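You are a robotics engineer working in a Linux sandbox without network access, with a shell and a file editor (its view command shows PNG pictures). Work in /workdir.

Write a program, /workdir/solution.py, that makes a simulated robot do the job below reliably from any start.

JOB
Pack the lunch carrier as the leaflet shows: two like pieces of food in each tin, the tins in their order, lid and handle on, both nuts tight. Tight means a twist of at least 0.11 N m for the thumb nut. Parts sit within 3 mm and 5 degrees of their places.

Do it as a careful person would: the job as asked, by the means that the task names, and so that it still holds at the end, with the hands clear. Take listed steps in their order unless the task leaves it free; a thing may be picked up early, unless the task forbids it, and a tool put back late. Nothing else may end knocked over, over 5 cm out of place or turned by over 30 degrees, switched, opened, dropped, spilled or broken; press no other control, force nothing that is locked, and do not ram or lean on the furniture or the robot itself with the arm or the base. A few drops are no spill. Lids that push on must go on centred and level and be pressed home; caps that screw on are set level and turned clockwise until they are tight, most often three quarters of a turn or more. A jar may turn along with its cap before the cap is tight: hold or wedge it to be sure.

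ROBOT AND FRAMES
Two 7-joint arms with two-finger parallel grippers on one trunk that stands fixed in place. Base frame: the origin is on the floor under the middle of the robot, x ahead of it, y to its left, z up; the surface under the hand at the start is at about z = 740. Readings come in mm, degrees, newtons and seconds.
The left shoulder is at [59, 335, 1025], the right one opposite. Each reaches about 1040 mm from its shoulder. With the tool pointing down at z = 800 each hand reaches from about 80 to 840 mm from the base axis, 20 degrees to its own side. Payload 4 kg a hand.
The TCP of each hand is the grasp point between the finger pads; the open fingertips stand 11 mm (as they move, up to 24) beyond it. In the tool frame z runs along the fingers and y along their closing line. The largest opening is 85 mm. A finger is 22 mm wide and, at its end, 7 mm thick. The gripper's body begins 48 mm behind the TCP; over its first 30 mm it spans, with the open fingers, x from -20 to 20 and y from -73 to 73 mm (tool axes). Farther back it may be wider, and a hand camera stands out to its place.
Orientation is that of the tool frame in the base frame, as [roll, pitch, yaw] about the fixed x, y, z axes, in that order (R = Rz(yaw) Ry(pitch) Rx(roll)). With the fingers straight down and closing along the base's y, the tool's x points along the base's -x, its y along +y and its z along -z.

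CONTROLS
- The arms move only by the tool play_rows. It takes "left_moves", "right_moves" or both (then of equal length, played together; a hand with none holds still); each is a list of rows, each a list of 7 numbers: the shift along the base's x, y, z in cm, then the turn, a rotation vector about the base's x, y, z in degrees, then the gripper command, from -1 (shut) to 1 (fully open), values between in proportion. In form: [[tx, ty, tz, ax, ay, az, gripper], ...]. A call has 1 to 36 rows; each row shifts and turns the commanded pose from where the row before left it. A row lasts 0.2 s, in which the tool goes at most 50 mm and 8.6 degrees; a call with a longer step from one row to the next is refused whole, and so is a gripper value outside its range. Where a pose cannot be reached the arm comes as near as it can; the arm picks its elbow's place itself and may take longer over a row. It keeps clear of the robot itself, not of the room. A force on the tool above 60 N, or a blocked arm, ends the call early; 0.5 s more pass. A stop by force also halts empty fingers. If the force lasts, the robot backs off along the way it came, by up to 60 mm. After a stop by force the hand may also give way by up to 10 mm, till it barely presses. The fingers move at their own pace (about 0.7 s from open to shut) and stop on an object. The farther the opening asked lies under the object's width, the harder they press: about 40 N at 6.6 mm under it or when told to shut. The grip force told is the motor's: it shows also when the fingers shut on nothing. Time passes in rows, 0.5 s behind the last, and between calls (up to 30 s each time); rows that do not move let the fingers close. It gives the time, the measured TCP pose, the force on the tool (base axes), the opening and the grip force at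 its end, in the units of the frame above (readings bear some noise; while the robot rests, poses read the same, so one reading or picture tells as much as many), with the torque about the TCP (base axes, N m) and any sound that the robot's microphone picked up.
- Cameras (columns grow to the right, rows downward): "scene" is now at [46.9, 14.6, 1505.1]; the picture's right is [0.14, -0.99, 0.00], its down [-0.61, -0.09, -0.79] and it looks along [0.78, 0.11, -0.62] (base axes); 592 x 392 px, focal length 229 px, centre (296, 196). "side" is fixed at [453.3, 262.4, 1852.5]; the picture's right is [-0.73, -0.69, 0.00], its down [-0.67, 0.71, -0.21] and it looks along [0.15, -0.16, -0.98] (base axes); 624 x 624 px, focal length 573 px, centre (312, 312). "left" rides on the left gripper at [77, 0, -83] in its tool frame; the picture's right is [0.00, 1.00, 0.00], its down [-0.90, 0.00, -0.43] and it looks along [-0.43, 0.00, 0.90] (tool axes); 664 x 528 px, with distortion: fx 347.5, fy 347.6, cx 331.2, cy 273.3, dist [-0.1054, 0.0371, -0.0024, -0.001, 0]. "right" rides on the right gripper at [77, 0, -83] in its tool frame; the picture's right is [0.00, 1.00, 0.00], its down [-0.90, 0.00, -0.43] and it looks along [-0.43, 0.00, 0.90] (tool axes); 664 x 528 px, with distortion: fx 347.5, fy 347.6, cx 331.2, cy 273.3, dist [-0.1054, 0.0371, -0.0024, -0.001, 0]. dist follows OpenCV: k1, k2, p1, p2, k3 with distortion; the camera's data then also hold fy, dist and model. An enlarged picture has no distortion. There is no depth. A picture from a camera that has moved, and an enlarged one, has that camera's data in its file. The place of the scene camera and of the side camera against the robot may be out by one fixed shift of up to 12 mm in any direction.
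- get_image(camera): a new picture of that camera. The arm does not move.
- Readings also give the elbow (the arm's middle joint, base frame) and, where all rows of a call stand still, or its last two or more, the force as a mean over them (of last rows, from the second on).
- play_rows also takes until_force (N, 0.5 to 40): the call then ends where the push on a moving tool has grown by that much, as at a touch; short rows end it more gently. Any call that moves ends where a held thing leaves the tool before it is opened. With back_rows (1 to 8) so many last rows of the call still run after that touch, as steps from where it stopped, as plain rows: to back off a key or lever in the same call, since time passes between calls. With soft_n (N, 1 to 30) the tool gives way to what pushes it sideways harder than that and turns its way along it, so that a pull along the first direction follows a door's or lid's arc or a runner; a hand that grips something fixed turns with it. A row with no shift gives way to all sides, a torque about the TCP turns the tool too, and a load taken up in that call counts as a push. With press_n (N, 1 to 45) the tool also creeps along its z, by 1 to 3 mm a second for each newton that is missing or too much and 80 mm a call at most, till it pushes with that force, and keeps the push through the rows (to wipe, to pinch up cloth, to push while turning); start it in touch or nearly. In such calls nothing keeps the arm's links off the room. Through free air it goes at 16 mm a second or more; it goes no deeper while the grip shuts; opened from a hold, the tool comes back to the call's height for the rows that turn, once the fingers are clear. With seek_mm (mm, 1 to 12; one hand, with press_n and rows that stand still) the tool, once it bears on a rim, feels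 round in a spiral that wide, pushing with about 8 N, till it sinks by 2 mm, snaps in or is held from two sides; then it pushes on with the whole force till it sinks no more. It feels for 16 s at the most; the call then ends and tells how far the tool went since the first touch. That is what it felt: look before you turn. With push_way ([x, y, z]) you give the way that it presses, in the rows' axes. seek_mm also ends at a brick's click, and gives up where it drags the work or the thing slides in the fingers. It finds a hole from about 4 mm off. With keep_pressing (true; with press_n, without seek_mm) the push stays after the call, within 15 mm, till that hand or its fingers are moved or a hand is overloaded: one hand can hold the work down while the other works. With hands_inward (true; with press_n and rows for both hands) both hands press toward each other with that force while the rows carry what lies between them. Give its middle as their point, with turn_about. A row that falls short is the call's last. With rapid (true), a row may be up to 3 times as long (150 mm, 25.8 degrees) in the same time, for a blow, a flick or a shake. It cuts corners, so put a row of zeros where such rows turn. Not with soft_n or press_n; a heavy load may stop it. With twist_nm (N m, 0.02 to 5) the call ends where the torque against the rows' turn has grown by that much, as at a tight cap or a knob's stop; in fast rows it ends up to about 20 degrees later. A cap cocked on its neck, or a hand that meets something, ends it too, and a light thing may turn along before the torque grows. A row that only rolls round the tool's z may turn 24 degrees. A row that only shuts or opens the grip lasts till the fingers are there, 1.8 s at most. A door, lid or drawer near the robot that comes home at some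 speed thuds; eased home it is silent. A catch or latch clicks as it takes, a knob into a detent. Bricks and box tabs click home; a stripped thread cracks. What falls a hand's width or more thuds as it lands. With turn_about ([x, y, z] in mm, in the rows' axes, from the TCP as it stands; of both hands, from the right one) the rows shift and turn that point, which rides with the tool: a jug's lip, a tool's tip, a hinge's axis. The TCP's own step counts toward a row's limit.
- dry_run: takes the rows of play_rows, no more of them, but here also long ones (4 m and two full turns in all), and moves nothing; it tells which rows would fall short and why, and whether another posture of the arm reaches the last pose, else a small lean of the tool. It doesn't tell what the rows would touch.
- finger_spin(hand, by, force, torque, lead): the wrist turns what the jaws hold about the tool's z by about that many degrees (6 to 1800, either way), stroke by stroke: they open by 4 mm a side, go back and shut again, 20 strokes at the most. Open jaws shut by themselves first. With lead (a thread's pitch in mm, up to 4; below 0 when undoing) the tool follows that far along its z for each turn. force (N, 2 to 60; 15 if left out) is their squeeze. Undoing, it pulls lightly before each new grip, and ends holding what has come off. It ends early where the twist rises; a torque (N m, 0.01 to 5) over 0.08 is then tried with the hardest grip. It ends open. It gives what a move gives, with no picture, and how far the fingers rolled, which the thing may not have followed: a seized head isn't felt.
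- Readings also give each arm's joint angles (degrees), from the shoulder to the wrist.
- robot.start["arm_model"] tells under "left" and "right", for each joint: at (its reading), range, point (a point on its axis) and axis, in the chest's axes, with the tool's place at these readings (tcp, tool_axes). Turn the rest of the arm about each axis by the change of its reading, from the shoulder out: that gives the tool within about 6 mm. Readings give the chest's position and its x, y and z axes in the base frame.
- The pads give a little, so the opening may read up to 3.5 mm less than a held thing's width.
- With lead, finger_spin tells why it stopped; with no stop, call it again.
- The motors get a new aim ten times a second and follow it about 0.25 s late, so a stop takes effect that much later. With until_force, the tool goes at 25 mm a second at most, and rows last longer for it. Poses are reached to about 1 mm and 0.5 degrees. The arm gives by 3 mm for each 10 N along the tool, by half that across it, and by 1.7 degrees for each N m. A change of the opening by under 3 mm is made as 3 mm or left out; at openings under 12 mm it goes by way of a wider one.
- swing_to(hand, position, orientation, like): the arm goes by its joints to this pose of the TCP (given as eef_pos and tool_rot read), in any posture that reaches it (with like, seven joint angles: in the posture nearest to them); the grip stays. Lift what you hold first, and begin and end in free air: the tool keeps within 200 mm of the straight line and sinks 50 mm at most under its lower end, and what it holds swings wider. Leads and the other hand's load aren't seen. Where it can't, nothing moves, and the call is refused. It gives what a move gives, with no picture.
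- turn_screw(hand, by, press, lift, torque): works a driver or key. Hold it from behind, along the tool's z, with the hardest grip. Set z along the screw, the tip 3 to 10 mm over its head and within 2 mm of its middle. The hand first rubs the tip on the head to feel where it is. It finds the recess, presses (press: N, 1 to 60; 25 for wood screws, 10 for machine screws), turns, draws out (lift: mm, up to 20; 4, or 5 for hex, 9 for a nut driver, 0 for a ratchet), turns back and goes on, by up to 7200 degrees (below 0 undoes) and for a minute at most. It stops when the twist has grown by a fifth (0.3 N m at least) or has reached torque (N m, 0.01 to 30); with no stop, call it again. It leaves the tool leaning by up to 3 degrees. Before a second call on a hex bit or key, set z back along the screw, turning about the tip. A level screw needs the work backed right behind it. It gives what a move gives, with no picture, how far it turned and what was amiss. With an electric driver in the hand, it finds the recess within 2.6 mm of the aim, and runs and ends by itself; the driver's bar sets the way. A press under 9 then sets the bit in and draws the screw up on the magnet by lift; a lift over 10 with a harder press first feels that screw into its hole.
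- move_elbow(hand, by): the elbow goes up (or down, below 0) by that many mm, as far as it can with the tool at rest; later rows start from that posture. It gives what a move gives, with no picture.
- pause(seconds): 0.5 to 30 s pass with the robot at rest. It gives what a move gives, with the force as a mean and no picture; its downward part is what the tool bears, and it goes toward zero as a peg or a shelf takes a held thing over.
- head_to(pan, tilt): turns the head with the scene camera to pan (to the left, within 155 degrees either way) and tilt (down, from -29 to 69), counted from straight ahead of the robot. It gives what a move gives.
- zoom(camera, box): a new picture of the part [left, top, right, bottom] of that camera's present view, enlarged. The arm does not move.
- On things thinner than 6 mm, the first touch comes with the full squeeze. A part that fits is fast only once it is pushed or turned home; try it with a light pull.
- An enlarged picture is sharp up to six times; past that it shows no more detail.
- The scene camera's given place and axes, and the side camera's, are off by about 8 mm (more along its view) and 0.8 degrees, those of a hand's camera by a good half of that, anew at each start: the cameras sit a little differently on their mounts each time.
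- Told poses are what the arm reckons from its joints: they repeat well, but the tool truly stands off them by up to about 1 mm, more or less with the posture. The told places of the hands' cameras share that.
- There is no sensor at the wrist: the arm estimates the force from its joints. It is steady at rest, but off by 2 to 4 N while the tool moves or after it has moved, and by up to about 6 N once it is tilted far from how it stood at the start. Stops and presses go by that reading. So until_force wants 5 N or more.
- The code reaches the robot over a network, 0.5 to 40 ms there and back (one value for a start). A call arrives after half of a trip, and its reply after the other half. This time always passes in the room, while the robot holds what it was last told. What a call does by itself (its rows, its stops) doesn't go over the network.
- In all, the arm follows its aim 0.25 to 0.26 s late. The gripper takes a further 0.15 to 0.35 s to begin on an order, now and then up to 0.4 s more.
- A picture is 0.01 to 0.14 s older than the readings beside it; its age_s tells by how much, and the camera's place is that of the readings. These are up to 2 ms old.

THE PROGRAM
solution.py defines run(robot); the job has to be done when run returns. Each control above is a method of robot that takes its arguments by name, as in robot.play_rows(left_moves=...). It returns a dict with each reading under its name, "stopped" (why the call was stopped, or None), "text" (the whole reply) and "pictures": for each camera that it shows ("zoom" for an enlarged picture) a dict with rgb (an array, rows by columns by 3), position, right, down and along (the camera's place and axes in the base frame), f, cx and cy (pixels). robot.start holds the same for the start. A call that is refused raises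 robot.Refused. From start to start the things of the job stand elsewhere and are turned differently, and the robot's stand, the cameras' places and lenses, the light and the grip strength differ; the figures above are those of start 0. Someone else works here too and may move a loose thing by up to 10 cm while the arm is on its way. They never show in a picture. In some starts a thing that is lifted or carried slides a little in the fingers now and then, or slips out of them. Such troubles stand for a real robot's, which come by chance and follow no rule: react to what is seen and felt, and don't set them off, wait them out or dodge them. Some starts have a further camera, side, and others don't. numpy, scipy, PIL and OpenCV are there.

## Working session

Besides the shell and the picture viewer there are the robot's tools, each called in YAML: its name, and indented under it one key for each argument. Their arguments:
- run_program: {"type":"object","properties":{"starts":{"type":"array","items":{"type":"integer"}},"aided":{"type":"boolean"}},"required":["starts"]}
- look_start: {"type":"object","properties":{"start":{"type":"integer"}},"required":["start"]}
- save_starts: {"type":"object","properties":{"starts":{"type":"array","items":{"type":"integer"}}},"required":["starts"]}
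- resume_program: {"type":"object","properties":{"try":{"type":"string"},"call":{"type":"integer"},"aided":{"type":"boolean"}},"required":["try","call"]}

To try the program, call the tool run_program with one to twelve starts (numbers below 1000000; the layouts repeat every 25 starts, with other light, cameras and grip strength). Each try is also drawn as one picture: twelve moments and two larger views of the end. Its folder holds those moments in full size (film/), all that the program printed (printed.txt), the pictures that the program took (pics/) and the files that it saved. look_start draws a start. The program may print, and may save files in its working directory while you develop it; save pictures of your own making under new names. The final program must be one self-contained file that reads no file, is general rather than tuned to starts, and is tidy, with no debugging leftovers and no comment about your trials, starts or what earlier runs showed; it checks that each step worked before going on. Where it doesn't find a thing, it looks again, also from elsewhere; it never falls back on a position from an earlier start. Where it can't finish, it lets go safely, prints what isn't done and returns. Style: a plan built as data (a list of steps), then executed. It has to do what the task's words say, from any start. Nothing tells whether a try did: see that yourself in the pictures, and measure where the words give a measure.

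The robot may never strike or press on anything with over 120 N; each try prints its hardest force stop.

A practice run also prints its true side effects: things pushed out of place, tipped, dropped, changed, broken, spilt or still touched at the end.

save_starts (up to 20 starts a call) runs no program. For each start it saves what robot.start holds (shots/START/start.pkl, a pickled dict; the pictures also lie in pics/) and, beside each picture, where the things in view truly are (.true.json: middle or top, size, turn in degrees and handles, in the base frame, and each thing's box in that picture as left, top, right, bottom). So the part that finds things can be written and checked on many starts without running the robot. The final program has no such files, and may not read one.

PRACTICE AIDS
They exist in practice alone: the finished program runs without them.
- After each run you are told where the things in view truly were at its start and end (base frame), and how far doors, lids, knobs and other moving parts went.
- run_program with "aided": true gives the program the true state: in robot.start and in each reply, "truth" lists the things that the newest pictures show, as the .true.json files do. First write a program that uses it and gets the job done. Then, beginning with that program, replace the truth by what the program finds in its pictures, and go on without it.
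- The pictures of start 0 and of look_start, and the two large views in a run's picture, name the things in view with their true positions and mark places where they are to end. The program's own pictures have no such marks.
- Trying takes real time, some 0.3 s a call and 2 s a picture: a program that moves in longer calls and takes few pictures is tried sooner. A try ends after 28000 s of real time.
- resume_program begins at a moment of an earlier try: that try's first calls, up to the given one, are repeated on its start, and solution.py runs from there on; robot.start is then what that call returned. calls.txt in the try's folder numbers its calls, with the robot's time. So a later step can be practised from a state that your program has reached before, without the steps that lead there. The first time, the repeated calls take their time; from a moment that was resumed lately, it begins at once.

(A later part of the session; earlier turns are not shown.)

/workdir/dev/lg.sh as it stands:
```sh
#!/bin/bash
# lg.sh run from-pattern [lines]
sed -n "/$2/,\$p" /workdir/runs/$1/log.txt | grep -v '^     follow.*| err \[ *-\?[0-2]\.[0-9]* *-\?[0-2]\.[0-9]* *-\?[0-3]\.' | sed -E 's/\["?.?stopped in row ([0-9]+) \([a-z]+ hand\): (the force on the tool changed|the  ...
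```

```bash
cd /workdir && for d in runs/029_start* runs/032_start*; do echo -n "$d: "; grep "until_force': 15" $d/log.txt | sed -E 's/.* n([0-9]+) .*15\} *(\[.stopped in row ([0-9]+))?.*/n\1:\3/' | tr '\n' ' '; echo; done; diff <(sed -n '/def slide(/,/Nuts/p' dev/src_028/p7_job.py) <(sed -n '/def slide(/,/Nuts/p' src/p7_job.py); diff <(sed -n '/^def slide_tools/,/^def choose_slide/p' dev/src_028/p6_plan.py) <(sed -n '/^def slide_tools/,/^def choose_slide/p' src/p6_plan.py);  diff <(sed -n '/def slide(/,/Nuts/p' runs/029_start13/solution.py) <(sed -n '/def slide(/,/Nuts/p' src/p7_job.py)
```

```text
runs/029_start13: n36: n14: 
runs/029_start14: n36: n14: 
runs/029_start15: n26:26 
runs/029_start16: n36:29 n26: 
runs/029_start17: n36: n14: 
runs/029_start18: n26: 
runs/029_start20: n26: 
runs/029_start21: n36: n14: 
runs/029_start22: n36: n14: 
runs/029_start24: n26:9 n26: 
runs/032_start50: n26:8 n26:9 n26:26 
runs/032_start51: n26:7 n26:13 n26: 
runs/032_start52: n26: 
runs/032_start53: n36: n14: 
runs/032_start54: n26:6 n26:11 n26: 
runs/032_start55: n36: n14: 
runs/032_start56: n36: n14: 
runs/032_start57: n36: n14: 
runs/032_start58: n26:8 n26:17 n26: 
runs/032_start59: n26:20 n26: 
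runs/032_start60: n36:32 n26: 
runs/032_start61: n26: 
7c7
<         arm.set_jaws(TIN.release)
---
>         arm.set_jaws(TIN.jaws.release)
7c7
<             & (clearance(tools, TIN.release, others) > 5))
---
>             & (clearance(tools, TIN.jaws.release, others) > 5))
7c7
<         arm.set_jaws(TIN.release)
---
>         arm.set_jaws(TIN.jaws.release)
```

```bash
cd /workdir && dev/lg.sh 032_start59 "== pack the nut" 34; grep -n "nut_sh" runs/032_start59/log.txt | head -20 | cut -c1-150; tail -12 runs/032_start59/log.txt | cut -c1-150
```

```text
== pack the nut #351 t498.9 cpu29
 #352 r 500.2 n2 [509.2 140.7 999.9] [179.1 -16.4 73.6] [-0.7 0.1 -0.2] g 45.1 0.1 
 #353 r 502.8 n10 [ 436.6 301.4 1000.3] [-179.7 -22. 44.6] [-1.4 0.6 0.2] g 41.9 0.0 
 #355 r 505.8 n12 [485.4 350.2 812.6] [-180. -22.1 44.7] [-1.1 0.2 0.9] g 41.9 0.0 
 approach nut_sh v1 q0.94 [489.2 354.9 740. ] y-135.1 t0.0 d[-0.3 -0.1 0 ][ 0 0 0] | err [ 0.2 -0.1 0 ] yaw 37.9 ttilt 0
 approach nut_sh v2 q0.95 [489.2 354.9 740. ] y-135.1 t0.0 d[ 0.1 0 0 ][ 0 0 0] | err [ 0.2 -0.1 0 ] yaw 37.9 ttilt 0
 #357 r 508.8 n12 [483.7 350.2 768.2] [-180. -22.1 45.2] [-1.4 -1.1 -0.4] g 41.9 0.0 uf7 
 #358 r 510.2 n2 [483.9 350.3 768.6] [-180. -22.1 45.2] [-1.5 -1. -0.1] g 25.0 22.7 
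 #359 r 510.9 n1 [483.9 350.3 768.6] [-180. -22.1 45.2] [-1.7 -0.8 0 ] g 25.0 23.1 
 #360 r 511.6 n1 [484. 350.3 768.7] [-180. -22.1 45.2] [-1.6 -0.8 0 ] g 25.0 23.0 
 #361 r 512.4 n1 [484. 350.4 768.7] [-180. -22.1 45.2] [-1.6 -0.9 -0.1] g 25.0 23.0 
 #362 r 513.7 n4 [483.6 350.6 793.4] [-180. -22.1 45.2] [-1.6 -0.4 -1.4] g 25.0 22.4 
 look nut_sh v1 q0.60 [488.6 355.5 764.9] y-135.1 t0.1 d[-0.2 0 0.2][ 0 -0.1 0 ] | err [-0.4 -0.4 -0.1] yaw 37.9 ttilt 0
 look nut_sh v1 q0.60 [489.4 356.4 770.1] y-135.1 t5.1 d[-0.2 0 0.2][ 0 -0.1 0 ] | err [0.9 0.9 5.1] yaw 37.9 ttilt 0
 #364 r 517.5 n15 [499.1 132.3 979.5] [-179.9 -21.9 73.6] [-1.1 -0.9 -0.8] g 25.0 22.5 
 look nut_sh v1 q0.80 [501. 139. 951.] y-106.7 t0.4 d[-0.2 -0.1 0.3][ 0 -0.2 0 ] | err [0.1 0 0. ] yaw 37.3 ttilt 0
 look nut_sh v1 q0.83 [501.9 141.9 955.8] y-106.7 t5.8 d[-0.1 0 -0.1][0. 0 0.] | err [0.7 2.1 4.8] yaw 37.3 ttilt 0
 #366 r 520.4 n9 [544.8 252.1 923.2] [179.5 -16.2 74.2] [-0.5 -0.1 -0.4] g 25.0 23.2 
 look nut_sh v1 q0.71 [547.1 259.3 898.6] y-106.3 t0.5 d[ 0 0. 0][0 0 0] | err [1. 2.3 4.6] yaw 37.7 ttilt 6
 look nut_sh v1 q0.72 [547. 258.7 898.3] y-106.3 t1.8 d[ 0.2 0.1 -0.2][0 0.1 0 ] | err [1. 2. 4.3] yaw 37.7 ttilt 6
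 aim shape v2 q0.79 [525. 187.3 740. ] y73.7 t0.0 d[-0.1 0.1 0.2][0 0 -0.1] | err [1. 0.3 0 ] yaw 0.7 ttilt 0
 aim near_r v2 q0.54 [525.1 187.4 740. ] y73.7 t0.0 d[ 0.1 -0.1 0 ][ 0 0. 0] | err [1.1 0.4 0 ] yaw 0.7 ttilt 0
 #368 r 521.5 n2 [549. 251.2 923.4] [-179.5 -16.1 74. ] [-1.6 -0.7 -0.8] g 25.0 23.3 
 #369 r 523.6 n11 [549.6 250.9 916. ] [-179.9 -15.8 74.1] [-2.4 0.5 1.5] g 25.0 22.6 uf7 STOP8 the force on the tool changed
 #370 r 524.5 n2 [549.7 251. 920.2] [-179.9 -15.8 74.1] [-3.3 -0.7 0 ] g 25.0 22.7 
 look nut_sh v1 q0.53 [551.1 256. 890. ] y-106.2 t0.4 d[ 0 -0.1 0.3][ 0 -0.2 0 ] | err [ 0.1 1.1 -1. ] yaw 36.8 ttilt 6
 look nut_sh v1 q0.63 [551.4 256.9 894.2] y-106.2 t2.2 d[ 0.2 0 -0.1][0. 0 0.] | err [0.5 2.2 3.2] yaw 36.8 ttilt 6
 #372 r 525.5 n2 [543.8 252.1 916.2] [-180. -18.1 73.7] [-0.3 0.3 -0.7] g 25.0 23.4 
 #373 r 527.5 n7 [544.4 253.4 909.6] [180. -18.5 73.8] [-1.4 0 7.2] g 24.3 22.1 uf9 
 look nut_sh v1 q0.74 [546.4 260.3 883.6] y-106.6 t0.7 d[ 0.2 -0.1 -0.4][0. 0.2 0 ] | err [0.3 1.2 2.6] yaw 34.4 ttilt 0
 look nut_sh v1 q0.75 [546.2 259.8 881.9] y-106.6 t1.3 d[ 0.1 -0.1 0.3][ 0 -0.2 0 ] | err [0.2 0.7 0.9] yaw 34.4 ttilt 0
 look nut_sh v1 q0.73 [546.4 260.2 883.6] y-106.6 t0.7 d[ 0.2 -0.1 -0.4][0. 0.2 0 ] | err [0.3 1.2 2.6] yaw 34.4 ttilt 0
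 look nut_sh v1 q0.74 [546.2 259.8 881.9] y-106.6 t1.3 d[ 0.1 -0.1 0.3][ 0 -0.2 0 ] | err [0.2 0.7 0.9] yaw 34.4 ttilt 0
 #376 r 530.3 n10 [498.9 132. 970.7] [180. -17.6 74.2] [-1.1 0.7 0.1] g 23.0 18.5 
21:     follow nut_sh v1 q0.94 [520.9 198.3 740. ] y-0.0 t0.0 d[ 0.5 -0.2  0. ][-0.  0. -0.] | err [-0.1  1.3 -0. ] yaw 43.0 ttilt 0
28:     follow nut_sh v1 q0.93 [520.9 199.2 740. ] y-0.0 t0.0 d[-0.1  0.8  0. ][-0. -0. -0.] | err [-0.1  2.2 -0. ] yaw 43.0 ttilt 0
32:     follow nut_sh v1 q0.95 [521.1 198.5 740. ] y-0.0 t0.0 d[0.2 0.8 0. ][-0.  0. -0.] | err [ 0.1  1.5 -0. ] yaw 43.0 ttilt 0
48:     follow nut_sh v1 q0.94 [522.1 196.2 740. ] y-0.0 t0.0 d[-0.5  0.7  0. ][ 0.  0. -0.] | err [ 1.1 -0.8 -0. ] yaw 43.0 ttilt 0
70:     follow nut_sh v1 q0.97 [522.4 196.6 740. ] y-0.0 t0.0 d[0.3 0.4 0. ][-0. -0. -0.] | err [ 1.4 -0.4 -0. ] yaw 43.0 ttilt 0
74:     approach nut_sh v1 q0.86 [521.4 196.8 740. ] y165.0 t0.0 d[-0.5  0.1  0. ][ 0. -0. -0.] | err [ 0.4 -0.2  0. ] yaw 28.0 ttilt 0
75:     approach nut_sh v2 q0.90 [521.6 196.8 740. ] y165.0 t0.0 d[-0.1 -0.   0. ][ 0. -0. -0.] | err [ 0.6 -0.2  0. ] yaw 28.0 ttilt 0
82:     look nut_sh v1 q0.76 [521.8 197.4 764.6] y164.9 t0.1 d[-0.4 -0.1 -0. ][ 0. -0. -0.] | err [-0.2 -0.6  0.6] yaw 22.9 ttilt 0
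83:     look nut_sh v1 q0.75 [520.6 197.7 763.6] y164.9 t4.0 d[-0.  -0.1 -0.1][0. 0. 0.] | err [-0.9 -0.4 -0.4] yaw 22.9 ttilt 0
85:     look nut_sh v1 q0.60 [489.6 354.8 759.5] y-150.2 t0.2 d[-0.4 -0.1 -0.1][ 0. -0.  0.] | err [-0.5 -0.2 -0.5] yaw 22.8 ttilt 0
86:     look nut_sh v1 q0.67 [490.7 355.4 763.7] y-150.2 t0.9 d[-0.4 -0.   0.2][ 0.  -0.1 -0. ] | err [0.9 0.5 3.7] yaw 22.8 ttilt 0
92:     follow nut_sh v1 q0.89 [820.6 237.9 740. ] y-0.0 t0.0 d[-0.1  0.3  0. ][ 0. -0. -0.] | err [-0.4 -2.1  0. ] yaw 16.0 ttilt 0
105:     follow nut_sh v1 q0.84 [820.7 237.3 740. ] y-0.0 t0.0 d[ 0.  -0.6 -0. ][ 0. -0.  0.] | err [-0.3 -2.7  0. ] yaw 16.0 ttilt 0
108:     follow nut_sh v1 q0.85 [820.1 237.6 740. ] y-0.0 t0.0 d[-0.6  0.3 -0. ][0. 0. 0.] | err [-0.9 -2.4  0. ] yaw 16.0 ttilt 0
146:     follow nut_sh v1 q0.97 [490.6 353.7 740. ] y-150.1 t0.0 d[-0.6 -0.1  0. ][-0.  0. -0.] | err [ 1.6 -1.3  0. ] yaw 22.9 ttilt 0
217:     follow nut_sh v1 q0.96 [490.1 352.7 740. ] y-150.1 t0.0 d[-0.6  0.6  0. ][-0.  0. -0.] | err [ 1.1 -2.3  0. ] yaw 22.9 ttilt 0
260:     follow nut_sh v1 q0.97 [490.4 353.7 740. ] y-150.1 t0.0 d[-0.8  0.8  0. ][-0.  0. -0.] | err [ 1.4 -1.3  0. ] yaw 22.9 ttilt 0
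312:     follow nut_sh v1 q0.95 [489.9 356.2 740. ] y-150.1 t0.0 d[-0.8  0.6  0. ][ 0. -0. -0.] | err [0.9 1.2 0. ] yaw 22.9 ttilt 0
368:     follow nut_sh v1 q0.97 [490.7 353.9 740. ] y-150.1 t0.0 d[0.5 0.9 0. ][-0.  0. -0.] | err [ 1.7 -1.1  0. ] yaw 22.9 ttilt 0
420:     follow nut_sh v1 q0.94 [821.7 238.3 740. ] y-0.0 t0.0 d[ 0.1 -0.8  0. ][ 0. -0. -0.] | err [ 0.7 -1.7  0. ] yaw 16.0 ttilt 0
     look nut_sh v1 q0.80 [501.1 137.  951.6] y-106.1 t2.5 d[-0.  -0.   0.1][ 0. -0. -0.] | err [-1.  -2.4 -3.4] yaw 23.9 ttilt 8
     look nut_sh v1 q0.80 [501.2 137.3 951.8] y-106.1 t3.4 d[ 0.1 -0.   0.2][ 0.  -0.1 -0. ] | err [-0.9 -2.2 -3.2] yaw 23.9 ttilt 8
     look nut_sh v1 q0.79 [501.1 137.  951.6] y-106.1 t2.5 d[-0.  -0.1  0.1][ 0. -0. -0.] | err [-1.  -2.4 -3.4] yaw 23.9 ttilt 8
     look nut_sh v1 q0.79 [501.2 137.3 951.8] y-106.1 t3.4 d[ 0.1 -0.   0.2][ 0.  -0.1 -0. ] | err [-0.9 -2.2 -3.2] yaw 23.9 ttilt 8
  #403 r 545.0 n19 [ 696.3 -170.3  794. ] [180.  -15.4  15.3] [ 0.3 -1.2  0.2] Tz 0.21 g 23.0 18.5 j7 -2.6  
     look nut_sh v1 q0.72 [ 699.1 -169.5  760. ] y-165.1 t0.4 d[-0.1 -0.   0.1][ 0.  0. -0.] | err [-3.  -0.5 -4. ] yaw 22.9 ttilt 6
     look nut_sh v1 q0.72 [ 702.  -168.7  763.7] y-165.1 t6.0 d[-0.2 -0.1  0.4][ 0.  -0.4 -0. ] | err [-0.8  0.1 -0.4] yaw 22.9 ttilt 6
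  #405 r 547.4 n8 [ 697.3 -171.3  771.9] [180.  -14.9  15.3] [-2.2  0.3 -0.1] Tz 0.03 g 23.0 18.4 j7 -2.5 {'until_force': 6} 
  #406 r 548.7 n2 [ 697.5 -171.1  772.2] [180.  -14.9  15.3] [-2.1  0.3  0.2] Tz 0.02 g 32.3 0.0 j7 -2.5  
  #407 r 553.0 n19 [ 450.  -379.9 1019.9] [179.7   0.   -0.2] [-1.1  0.4  0.2] Tz 0.05 g 32.3 0.0 j7 6.7  
!! Not done: pack the nut; run the first nut down; pack the nut; run the second nut down; tighten both nuts; take the hands away
== end #407 t553.0 cpu31
```

```bash
cd /workdir; wc -l src/*; cat build.sh; ls dev | head -80
```

```text
   29 src/dev_rec.py
   10 src/dev_survey.py
   45 src/dev_trace.py
   23 src/p0_head.py
   85 src/p1_poses.py
  197 src/p2_shapes.py
  191 src/p3_vision.py
  214 src/p4_arm.py
  424 src/p5_parts.py
  250 src/p6_plan.py
  598 src/p7_job.py
 2066 total
#!/bin/bash
# build.sh [final | N]: N = number of plan steps to run, with tracing
cd /workdir
python3 - "$1" <<'PY'
import sys,glob
parts=[open(f).read().strip('\n') for f in sorted(glob.glob('src/p[0-9]_*.py'))]
s='\n\n\n'.join(parts)+'\n'
if sys.argv[1]!='final': s+=open('src/dev_rec.py').read()+f'_LAST={sys.argv[1] or 99}\n'+open('src/dev_trace.py').read()
open('solution.py','w').write(s)
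PY
python3 -m py_compile solution.py; rm -rf __pycache__
ba.py
base.py
bias.py
cal8_0.json
cal8_10.json
cal8_15.json
cal8_23.json
cal8_6.json
cal_0_left_cam.json
cal_0_left_tcp.json
cal_4_left_cam.json
cal_4_left_tcp.json
cal_6_left_cam.json
cal_6_left_tcp.json
colours.pkl
f0.png
f1.png
f2.png
f2.py
f3.png
f3.py
f4.png
fing.json
fit_fing.py
fit_tin.py
foodgr.py
fp.pkl
h0.png
h1.png
h2.png
h3.png
h4.png
jj.py
jo.py
l0.png
l1.png
l2.png
l3.png
l4.png
leaves.png
lg.sh
m1.png
m2.png
m3.png
mont.py
off.py
res.pkl
scenes0.png
scenes1.png
scenes2.png
scr.py
src_022
src_028
src_030
src_031
stack.py
sub.py
summ.py
summ.txt
t0.png
t1.png
t1.py
t10.py
t11.py
t12.py
t13.py
t14.py
t15.py
t16.py
t17.py
t18.py
t19.py
t2.png
t2.py
t20.py
t21.py
t22.py
t23.py
t24.py
t25.py
```

```bash
cd /workdir; cat src/p7*
```

```text
# ---------------------------------------------------------------------------------- the job

PARKING = {"left": pointing((430, 480, 1020), 180), "right": pointing((450, -380, 1020), 180)}
SURVEY_STOPS = {"left": (570, 350, 130), "right": (-290, -60)}
SURVEY_STANCES = ((510, 1060, 35), (590, 1020, 20), (440, 1040, 40))  # x, z and tilt
LOOKOUTS = ((0, 70), (0, -70), (80, 0), (-80, 0))
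HOVER = 7
LEAST_HOLD = 0.7
NUDGES = ((0, 0), (0, 0), (1.3, 0), (-1.3, 0), (0, 1.3), (0, -1.3))
NUT_SEAT, NUT_ON_ROD, NUT_GRIP, PITCH = 135, 141, 27.5, 1
RUN_DOWN = 360 * (NUT_ON_ROD - NUT_SEAT - 0.6) / PITCH  # the turn that leaves a nut just loose
HALF_STROKE = 40
TIGHT_TWIST = 0.2  # N m; well over the 0.11 asked for, as the arm's reading is coarse


class Packer:
    """The robot at its bench; its steps can be begun again after any trouble."""

    def __init__(self, robot):
        link = Link(robot)
        self.arms = self.turner, self.helper = Arm(link, "left"), Arm(link, "right")
        self.bench = Bench()
        self.dice = np.random.default_rng(0)  # so that a second attempt differs from the first

    # Moving and looking

    def use(self, arm):
        """Sends the other arm out of this one's way."""
        for other in self.arms:
            if other is not arm:
                self.park(other)
        arm.is_parked = False

    def park(self, arm):
        if not arm.is_parked:
            arm.travel(PARKING[arm.side])
            arm.is_parked = True

    def reset(self, arm):
        """Parks an empty hand with its arm in an easy posture."""
        arm.move(*arm.ladder(arm.tool, TRAVEL_HEIGHT + 30))
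        arm.swing(PARKING[arm.side])
        arm.is_parked = True

    def circle(self, arm, point, height):
        """Slanting views of a point from all round, with the hand at this height."""
        self.use(arm)
        views, outward = [], bearing(point - arm.shoulder)
        tool = arm.tool if arm.load else pointing(point, outward + 180, 20)
        distance = 0.36 * (height + 80 - point[2])
        for shift in carried(spin(outward + 45), spot(0, distance)[::4]):
            arm.travel(overlook(arm, tool, point + shift, height), height)
            views.append(self.look(arm))
        return views

    def scan(self, arm, x, z, tilt):
        """Views of this arm's side of the table; they also calibrate its camera."""
        self.use(arm)
        snapshots = []
        arm.opening = FULL_OPENING
        for y in SURVEY_STOPS[arm.side]:
            arm.move(pointing((x, y, z), 180, tilt))
            snapshots.append(arm.snap())
            arm.set_jaws(FULL_OPENING - arm.opening)
            snapshots.append(arm.snap())
        arm.calibrate(snapshots)
        return [arm.view(snapshot) for snapshot in snapshots]

    def overview(self, stance):
        for arm in self.arms:
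            self.reset(arm)
        return [view for arm in self.arms[::-1] for view in self.scan(arm, *stance)]

    def survey(self):
        """Finds everything on the table, from other stances if the first does not do."""
        for stance in SURVEY_STANCES:
            missing = self.bench.take_stock(self.overview(stance))
            if not missing:
                return
        raise Trouble(f"not seen: {', '.join(missing)}")

    def look(self, arm):
        """A view past the fingers and their load, which also tells how the load lies in them."""
        view, thing = arm.view(), arm.load
        if thing is None:
            return view
        kind = thing.kind
        frame, quality = fit(kind.shape, [view], view.tool @ inv(arm.anchor), kind.play)
        slipped = best_of(kind.shape, [view], kind.slips(view.tool, arm.anchor), 0.7)
        slipped, merit = fit(kind.shape, [view], slipped, kind.play, FINE)
        if merit > quality + 0.03:
            frame, quality, arm.anchor = slipped, merit, inv(slipped) @ view.tool
        is_felt = arm.reading("finger_force") > LEAST_HOLD and abs(arm.gap - kind.jaws.width) < 2.8
        if not (is_felt or kind in FOODS and quality > 0.45):
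            thing.frame, thing.is_lost, arm.load = levelled(frame, TABLE), True, None
            raise Trouble(f"the {thing.name} is not in the hand")
        thing.frame, arm.grip = frame, inv(frame) @ view.tool
        return view.cover(thing.hulls())

    def seek(self, arm, thing):
        """Looks for a thing round about its last place, and then over the whole table."""
        views = self.circle(arm, place_of(thing.frame), TRAVEL_HEIGHT + 20)
        if self.bench.follow(thing, views, 240):
            return
        if arm.load or not self.bench.follow(thing, views + self.overview(SURVEY_STANCES[0]), 1000):
            raise Trouble(f"the {thing.name} is not to be seen")

    def nearest_arm(self, thing):
        return min(self.arms, key=lambda arm: apart(pose(arm.shoulder), thing.frame))

    def find(self, arm, thing, view):
        """Measures a thing and its neighbours; tells whether it was where it was expected."""
        bench, expected = self.bench, thing.frame
        if not bench.follow(thing, [view]):
            self.seek(arm, thing)
            return False
        for other in bench.loose:
            rim = carried(other.frame, spot(other.kind.ring[1], other.kind.radius + 5))
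            if (other not in (thing, arm.load) and not other.is_lost
                    and apart(other.frame, thing.frame) < 260
                    and view.shows(view.project(rim)).all()):
                bench.follow(other, [view])
        turn = 0 if thing.kind.is_round else wrap(yaw_of(thing.frame) - yaw_of(expected))
        return apart(thing.frame, expected) < 10 and abs(turn) < 8

    # Taking

    def approach(self, thing, choose):
        """Brings a hand just over a thing; `choose` gives the cost, arm, grip and tool pose.

        Returns the arm and the tool pose in which it is to shut.
        """
        bench = self.bench
        body = bench.carrier if thing in bench.seats else thing
        for _ in range(4):
            cost, arm, grip, tool = choose()
            if not np.isfinite(cost):
                raise Trouble(f"no hand can take the {thing.name}")
            self.use(arm)
            arm.rise()
            arm.opening = thing.kind.jaws.opening
            arm.travel(overlook(arm, tool, place_of(thing.frame), TRAVEL_HEIGHT))
            planned, far = levelled(thing.frame), arm.view()
            if not self.find(arm, body, far):
                continue
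            if thing.kind.is_round:
                planned = pose(place_of(planned)) @ spin(yaw_of(tool @ inv(grip)))
                thing.frame = pose(place_of(thing.frame)) @ spin(yaw_of(planned))
            hold = inv(planned) @ tool
            arm.travel(raised(thing.frame @ hold, 45))
            near = arm.view()
            if bench.confirm(body, [near]) and bench.confirm(body, [far, near]):
                return arm, thing.frame @ hold
        raise Trouble(f"the {thing.name} does not stay in one place")

    def grasp(self, arm, thing, tool):
        """Goes down to the tool pose, shuts the fingers and checks what lies between them."""
        kind = thing.kind
        if kind in FOODS:
            arm.move(raised(tool, 8))
            arm.feel(raised(tool, -14), force=5, step=2.5)
            lift = arm.tool[2, 3] + 3.8 - 0.06 * tilt_of(tool) - tool[2, 3]
            if not -6 < lift < 3:
                raise Trouble(f"the fingers did not find the floor by the {thing.name}")
            arm.move(raised(tool, lift))
        elif arm.feel(tool, force=7) and not arm.is_at(tool):
            raise Trouble(f"the fingers met something by the {thing.name}")
        self.close_on(arm, thing, kind.jaws)

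    def close_on(self, arm, thing, jaws):
        for tighter in (0, 0.9, 1.8):
            force = arm.squeeze(max(jaws.squeeze - tighter, 0))
            if force > LEAST_HOLD and abs(arm.gap - jaws.width) < 2.8:
                return
            arm.set_jaws(jaws.opening)
        raise Trouble(f"the fingers did not close on the {thing.name}")

    def turn_up(self, thing):
        """Turns a fallen thing toward upright by tilting the hand; if that fails, it goes back."""
        arm, jaws, pick, put = choose_turn(self.arms, self.bench, thing, self.dice)
        self.reset(arm)
        self.use(arm)
        arm.opening = jaws.opening
        arm.travel(raised(pick, 40))
        if arm.feel(pick, force=7) and not arm.is_at(pick):
            raise Trouble(f"the fingers met something by the {thing.name}")
        self.close_on(arm, thing, jaws)
        grip = inv(thing.frame) @ arm.tool
        for tool, height in ((put, 12), (pick, 40)):
            with suppress(Trouble):
                arm.travel(raised(tool, height))
                arm.feel(tool, force=6)
                break
        thing.frame = arm.tool @ inv(grip)
        arm.set_jaws(jaws.opening)
        self.reset(arm)

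    def retrieve(self, thing):
        """Finds a thing that is lost and stands it up if it has fallen over."""
        bench = self.bench
        for _ in range(5):
            self.seek(self.nearest_arm(thing), thing)
            if not thing.kind.fall:
                return
            thing.is_lost = True
            height = max([thing.frame[2, 3] + thing.kind.height + 90]
                         + [other.frame[2, 3] + other.kind.height + 45 for other in bench.others()
                            if apart(other.frame, thing.frame) < 330])
            views = self.circle(self.nearest_arm(thing), place_of(thing.frame), height)
            if not bench.follow(thing, views, 70):
                raise Trouble(f"the {thing.name} is not to be seen from near by")
            if slant_of(thing.frame) < 15:
                return
            thing.is_lost = True
            self.turn_up(thing)
        raise Trouble(f"the {thing.name} does not stand up")

    def take(self, thing, goal):
        """Picks a thing up in a way that suits its goal, and returns the arm."""
        if thing.is_lost:
            self.retrieve(thing)
        arm, tool = self.approach(thing, lambda: choose_grasp(self.arms, self.bench, thing, goal))
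        self.grasp(arm, thing, tool)
        grip = inv(thing.frame) @ arm.tool
        if thing.kind.is_round:
            grip = pose((0, -grip[1, 3], 0)) @ grip
        arm.load, arm.grip, arm.anchor = thing, grip, grip
        arm.move(raised(arm.tool, 25), step=9)
        return arm

    # Putting

    def let_go(self, arm):
        thing = arm.load
        thing.frame, arm.load = arm.tool @ inv(arm.grip), None
        arm.set_jaws(thing.kind.jaws.release)

    def carrying_height(self, arm):
        """The tool's height at which its load passes over everything."""
        return self.bench.top() + 18 + arm.grip[2, 3]

    def set_down(self, arm, goal):
        """Stands the load at a free place."""
        thing = arm.load
        self.look(arm)
        cost, tool = way_down(arm, self.bench, thing, arm.grip, goal)
        if not np.isfinite(cost):
            raise Trouble(f"the {thing.name} cannot be set down")
        rest = tool @ inv(arm.grip)
        arm.travel(raised(tool, 20), self.carrying_height(arm))
        self.look(arm)
        arm.feel(raised(rest @ arm.grip, 0.5 if thing.kind in FOODS else -2), force=6, step=3)
        self.let_go(arm)
        thing.frame = levelled(thing.frame, goal[2, 3])

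    def put_aside(self, arm):
        """Stands the load on the table near its arm."""
        self.set_down(arm, handy_places(self.bench, arm.load, arm)[0])

    def guide(self, kind, seat):
        """The edges of the carrier that a part of this kind has to be fitted to."""
        shape = self.bench.carrier_kind().shape

        def near_rod(eye):
            edges = shape(eye)
            return edges[norm(edges[:, :2] - seat[:2, 3], axis=1) < 14]

        return {NUT: near_rod, TIN: self.bench.rods_shape, HANDLE: self.bench.rods_shape}.get(kind, shape)

    def bring(self, arm, seat):
        """Carries the load to the carrier; returns its seated pose on that and a view of it."""
        bench, thing, carrier = self.bench, arm.load, self.bench.carrier
        view = self.look(arm)
        for _ in range(3):
            goal = carrier.frame @ seat
            cost, tool = way_down(arm, bench, thing, arm.grip, goal)
            if not np.isfinite(cost):
                raise Trouble(f"the {thing.name} cannot be brought to its place")
            rest = inv(carrier.frame) @ tool @ inv(arm.grip)
            above = raised(tool, self.carrying_height(arm) - tool[2, 3])
            eye = place_of(inv(carrier.frame) @ above @ arm.mount)
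            edges = [carried(carrier.frame, shape(eye)[:, :3])
                     for shape in (self.guide(thing.kind, seat), bench.carrier_kind().shape)]
            enough = 0.5 if thing.kind in FOODS else 1
            arm.travel(vantage(arm, view, above, *edges, enough), above[2, 3])
            view = self.look(arm)
            if self.find(arm, carrier, view):
                return rest, view
        raise Trouble("the carrier does not stay in one place")

    def aim(self, arm, rest, entry, far):
        """Holds the load just over where it enters and measures it against the carrier."""
        bench, kind, carrier = self.bench, arm.load.kind, self.bench.carrier
        hover = raised(carrier.frame @ rest @ arm.grip, entry + HOVER + 5 * (kind is NUT))
        arm.travel(hover, max(arm.tool[2, 3], hover[2, 3]))
        views = [far, self.look(arm)]
        if not bench.confirm(carrier, views):
            raise Trouble("the carrier has been moved")
        spread = (1, 1, FIXED, FIXED, FIXED, FIXED if kind is NUT else 2)
        frame, quality = settle(self.guide(kind, rest), views, carrier.frame, spread)
        if quality > 0.35:
            bench.note(carrier, frame)

    def sound(self, arm, goal, entry):
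        """Feels how low a nut hangs in the fingers, by setting its rim on the rod's tip."""
        tool = raised(goal @ arm.grip, entry) @ pose((0, 5.5, 0))
        arm.move(raised(tool, HOVER + 5))
        if not arm.feel(raised(tool, -9), force=7, step=2):
            raise Trouble("the nut did not meet the rod")
        sag = arm.tool[2, 3] + 1 - tool[2, 3]
        sight = place_of(arm.tool @ inv(arm.grip)) - place_of(arm.tool @ arm.mount)
        arm.anchor = inv(pose(-sag * sight / sight[2]) @ arm.tool @ inv(arm.grip)) @ arm.tool
        arm.move(raised(arm.tool, 4))
        self.look(arm)

    def lower(self, arm, goal, entry):
        """Feels the load down from over its entry; tells whether it has reached its goal."""
        thing, tool = arm.load, goal @ arm.grip
        if thing.kind in FOODS:
            arm.move(raised(tool, entry))
            for _ in range(2):
                if arm.tool[2, 3] > tool[2, 3] + 3:
                    arm.feel(raised(tool, 1), force=6)
            return arm.tool[2, 3] < tool[2, 3] + 10
        force = 6 if thing.kind is TIN else 9
        arm.move(raised(tool, entry + 4))
        arm.feel(raised(tool, max(entry - 10, -3)), force=force, step=2)
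        self.look(arm)
        height = thing.frame[2, 3] - goal[2, 3]
        if height < entry - 3 and tilt_of(thing.frame) < 3 and entry > 10:
            arm.feel(raised(arm.tool, -height - 2), force=force + 2, step=5)
            self.look(arm)
            height = thing.frame[2, 3] - goal[2, 3]
        return height < 2.5 and tilt_of(thing.frame) < 4

    def sits(self, thing, seat, views):
        """Whether the views show a part at its seat, or as near to it as it is to be got."""
        bench, kind = self.bench, thing.kind
        guess = levelled(thing.frame, (bench.carrier.frame @ seat)[2, 3])
        frame, quality = settle(kind.shape, views, guess, kind.standing)
        if kind not in FOODS:
            frame, quality = fit(kind.shape, views, frame, (2, 2, 2, 2, 2, kind.standing[5]))
        bench.seats[thing] = seat
        is_seen = bench.confirm(bench.carrier, views) and quality > 0.45
        error = inv(thing.frame) @ frame
        tolerance = 8 if kind in FOODS and thing.placings > 2 else 2.5
        if is_seen and norm(place_of(error)) < tolerance and tilt_of(error) < 2.5:
            return True
        del bench.seats[thing]
        thing.frame, thing.is_lost = frame if is_seen else guess, not is_seen
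        return False

    def inspect(self, arm, thing, seat):
        """Looks whether a part that has been let go sits at its seat, and notes it as packed."""
        thing.placings, thing.wound = thing.placings + 1, 0
        arm.move(raised(arm.tool, 45))
        views, height = [arm.view()], self.bench.top() + 75
        for x, y in ((0, 0), *LOOKOUTS[:2]):
            point = place_of(thing.frame) + (0.6 * x, 0.6 * y, 0)
            arm.travel(overlook(arm, arm.tool, point, height), height)
            views.append(arm.view())
            if self.sits(thing, seat, views):
                return
        raise Trouble(f"the {thing.name} does not sit right")

    # Steps

    def pack(self, name, seat):
        """Brings a loose part of this name to its seat on the carrier."""
        bench = self.bench
        arm = next((arm for arm in self.arms if arm.load), None)
        if arm is None:
            goal = bench.carrier.frame @ seat
            thing = min((thing for thing in bench.loose if thing.name == name),
                        key=lambda thing: (not thing.is_lost, apart(thing.frame, goal)))
            arm = self.take(thing, goal)
        thing = arm.load
        entry = {TIN: ROD_TOP - EAR_UNDERSIDE - seat[2, 3], HANDLE: ROD_TOP - seat[2, 3],
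                 NUT: ROD_TOP - seat[2, 3], LID: LID_SPIGOT}.get(thing.kind, TIN_HEIGHT - TIN_FLOOR)
        for number, (x, y) in enumerate(NUDGES):
            if number < 3:
                rest, far = self.bring(arm, seat)
            self.aim(arm, rest, entry, far)
            if thing.kind is NUT and number < 3:
                self.sound(arm, bench.carrier.frame @ rest, entry)
            nudge = pose(arm.tool[:3, :3] @ (x, y, 0) * (1, 1, 0))
            if self.lower(arm, nudge @ bench.carrier.frame @ rest, entry):
                self.let_go(arm)
                self.inspect(arm, thing, seat)
                return
        self.put_aside(arm)
        raise Trouble(f"the {thing.name} does not go in")

    def draw_near(self):
        """Slides the carrier by its tin to where both hands can work on it."""
        bench, carrier = self.bench, self.bench.carrier
        target = work_spot(bench, self.turner, self.helper)
        for nut in [thing for thing in bench.loose if thing.kind is NUT]:
            holder = next((arm for arm in self.arms if arm.load is nut), None)
            if holder or nut.is_lost or is_in_the_way([nut.frame], carrier.frame, target)[0]:
                goal = place_aside(bench, nut, target, self.turner)
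                self.set_down(holder or self.take(nut, goal), goal)
        for _ in range(3):
            skew = wrap(yaw_of(target) - yaw_of(carrier.frame), 180)
            if apart(carrier.frame, target) < 12 and abs(skew) < 8:
                return
            self.slide(target)
        raise Trouble("the carrier does not come along")

    def slide(self, target):
        bench, carrier, tin = self.bench, self.bench.carrier, self.bench.packed(TIN)[-1]
        arm, tool = self.approach(tin, lambda: choose_slide(self.arms, bench, tin, target))
        self.grasp(arm, tin, tool)
        arm.feel(tool, *slide_tools(arm, bench, tool, target), force=15, step=8)
        bench.note(carrier, levelled(arm.tool @ inv(tool) @ carrier.frame, carrier.frame[2, 3]))
        arm.set_jaws(TIN.jaws.release)
        arm.travel(overlook(arm, arm.tool, place_of(carrier.frame), TRAVEL_HEIGHT))
        self.find(arm, carrier, arm.view())

    # Nuts

    def stroke(self, nut):
        """The first and last tool pose of a clockwise stroke that keeps clear of the handle."""
        arm = self.turner
        outward = bearing(place_of(nut.frame) - place_of(self.bench.carrier.frame))
        angles = outward + np.arange(HALF_STROKE, -HALF_STROKE - 1, -2)
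        tools = pointing(place_of(nut.frame) + (0, 0, NUT_GRIP), angles)
        able = (np.abs(arm.twist(tools) - 180) < TWIST_SPAN + 8) & (arm.overreach(tools) < 0)
        if able.sum() < 15:
            raise Trouble("the nut is out of reach")
        return tools[able][[0, -1]]

    def gauge(self, nut, height=0):
        """Looks from both ends of the stroke; returns how far the nut stands over its seat."""
        arm, bench, carrier = self.turner, self.bench, self.bench.carrier
        shape, views = bench.carrier_kind().shape, []
        for end in (1, 0):
            tool = raised(self.stroke(nut)[end], height)
            if not arm.is_at(tool):
                arm.move(tool, turn=20)
            views.append(arm.view())
            top, quality = fit(nut_shape, views, nut.frame, (2, 2, 1, FIXED, FIXED, FIXED))
            guess = pose((place_of(top) - place_of(nut.frame)) * (1, 1, 0)) @ carrier.frame
            turns = turned(guess, np.outer(np.arange(-30, 5), (0, 0, 1)), place_of(top))
            frame, merit = fit(shape, views, best_of(shape, views, turns, 0.8),
                               (1, 1, 1, FIXED, FIXED, 2))
            if min(quality, merit) < 0.4:
                raise Trouble("the nut is not where it was")
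            bench.seats[nut] = inv(frame) @ top
            bench.note(carrier, frame)
        return nut.frame[2, 3] - TABLE - NUT_SEAT

    def reach_for(self, nut):
        """Puts the open fingers round a nut; returns how far that stands over its seat."""
        arm, carrier = self.turner, self.bench.carrier
        self.use(arm)
        arm.rise()
        arm.opening = NUT.jaws.release
        middle = place_of(raised(carrier.frame, NUT_SEAT))
        arm.travel(overlook(arm, self.stroke(nut)[1], middle, TRAVEL_HEIGHT + 20))
        self.find(arm, carrier, arm.view())
        arm.travel(raised(self.stroke(nut)[1], 30))
        gap = self.gauge(nut, 30)
        if arm.feel(self.stroke(nut)[0], force=7):
            raise Trouble("the fingers met something by the nut")
        return gap

    def turn(self, nut, is_near, balks):
        """One stroke. `balks` counts how often in a row the twist has ended the turning."""
        arm, (first, last) = self.turner, self.stroke(nut)
        if norm(place_of(first) - place_of(arm.tool)) > 0.8:
            arm.move(first)
        arm.set_jaws(NUT.jaws.squeeze)
        if abs(arm.gap - NUT.jaws.width) > 2.5:
            raise Trouble("the fingers did not close on the nut")
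        while balks < 3 and (left := wrap(yaw_of(arm.tool) - yaw_of(last))) > 8:
            yaw = yaw_of(arm.tool)
            rows = arm.rows([raised(last, -PITCH * left / 360)], 1, 5 if is_near else 14)
            has_balked = arm.play(rows, twist_nm=TIGHT_TWIST * (1 if is_near else 2))
            progress = wrap(yaw - yaw_of(arm.tool))
            nut.wound += progress
            balks = (balks if progress < 25 else 0) + bool(has_balked)
            if not has_balked:
                break
        arm.set_jaws(NUT.jaws.release)
        return balks

    def nut_on(self, side):
        return next(nut for nut in self.bench.packed(NUT) if self.bench.seats[nut][0, 3] * side > 0)

    def run_down(self, side):
        """Turns a nut down to just over its seat."""
        nut = self.nut_on(side)
        gap, balks = self.reach_for(nut), 0
        for _ in range(40):
            if gap < 0.3 or gap < 2 and (nut.wound > RUN_DOWN or balks >= 3):
                return
            if balks >= 3:
                raise Trouble("the nut is stuck above its seat")
            balks = self.turn(nut, gap < 1.8 or balks > 0, balks)
            gap = self.gauge(nut)
        raise Trouble("the nut does not run down")

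    def tighten(self):
        """Gives the nuts a stroke each in turn, until three strokes running end at a tight one."""
        tight = 0
        for side in SIDES * 10:
            nut = self.nut_on(side)
            self.reach_for(nut)
            balks = self.turn(nut, True, 0)
            tight = tight + 1 if self.gauge(nut) < 2 and balks >= 3 else 0
            if tight == 3:
                return
        raise Trouble("the nuts do not come tight")

    # Clearing up

    def finish(self):
        for arm in self.arms:
            self.park(arm)

    def recover(self):
        """Brings the hands up and finds out what they still hold."""
        for arm in self.arms:
            if arm.load:
                arm.move(*arm.ladder(arm.tool, self.carrying_height(arm)))
                with suppress(Trouble):
                    self.look(arm)
            if not (arm.load or arm.is_parked):
                if arm.reading("finger_force") > LEAST_HOLD:
                    arm.set_jaws(min(arm.gap + 10, FULL_OPENING))
                self.reset(arm)

    def retire(self):
        """Puts down what is held and takes the hands away."""
        with suppress(Trouble):
            self.recover()
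        for arm in self.arms:
            with suppress(Trouble):
                if arm.load:
                    self.use(arm)
                    self.put_aside(arm)
                self.park(arm)


@dataclass(frozen=True)
class Step:
    title: str
    action: Callable
    arguments: tuple = ()


def packing(name, x=0, y=0, z=0):
    return Step(f"pack the {name}", Packer.pack, (name, pose((x, y, z))))


def filling(food, tier):
    height = FRAME_TOP + TIN_HEIGHT * tier + TIN_FLOOR
    return [packing(food, y=29 * side, z=height) for side in SIDES]


PLAN = [
    Step("find the parts", Packer.survey),
    packing("green tin", z=FRAME_TOP),
    Step("draw the carrier near", Packer.draw_near),
    *filling("vine leaf", 0),
    packing("red tin", z=FRAME_TOP + TIN_HEIGHT),
    *filling("kibbeh", 1),
    packing("yellow tin", z=FRAME_TOP + 2 * TIN_HEIGHT),
    *filling("biscuit", 2),
    packing("lid", z=121),
    packing("handle", z=131),
    packing("nut", x=ROD_X, z=NUT_ON_ROD),
    Step("run the first nut down", Packer.run_down, (1,)),
    packing("nut", x=-ROD_X, z=NUT_ON_ROD),
    Step("run the second nut down", Packer.run_down, (-1,)),
    Step("tighten both nuts", Packer.tighten),
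    Step("take the hands away", Packer.finish),
]
ATTEMPTS = 8


def run(robot):
    packer = Packer(robot)
    for number, step in enumerate(PLAN):
        for attempt in range(ATTEMPTS):
            try:
                if attempt:
                    packer.recover()
                step.action(packer, *step.arguments)
                break
            except Trouble as trouble:
                print(f"{step.title}: {trouble}")
        else:
            packer.retire()
            print("Not done: " + "; ".join(step.title for step in PLAN[number:]))
            return
    print("The lunch carrier is packed.")
```

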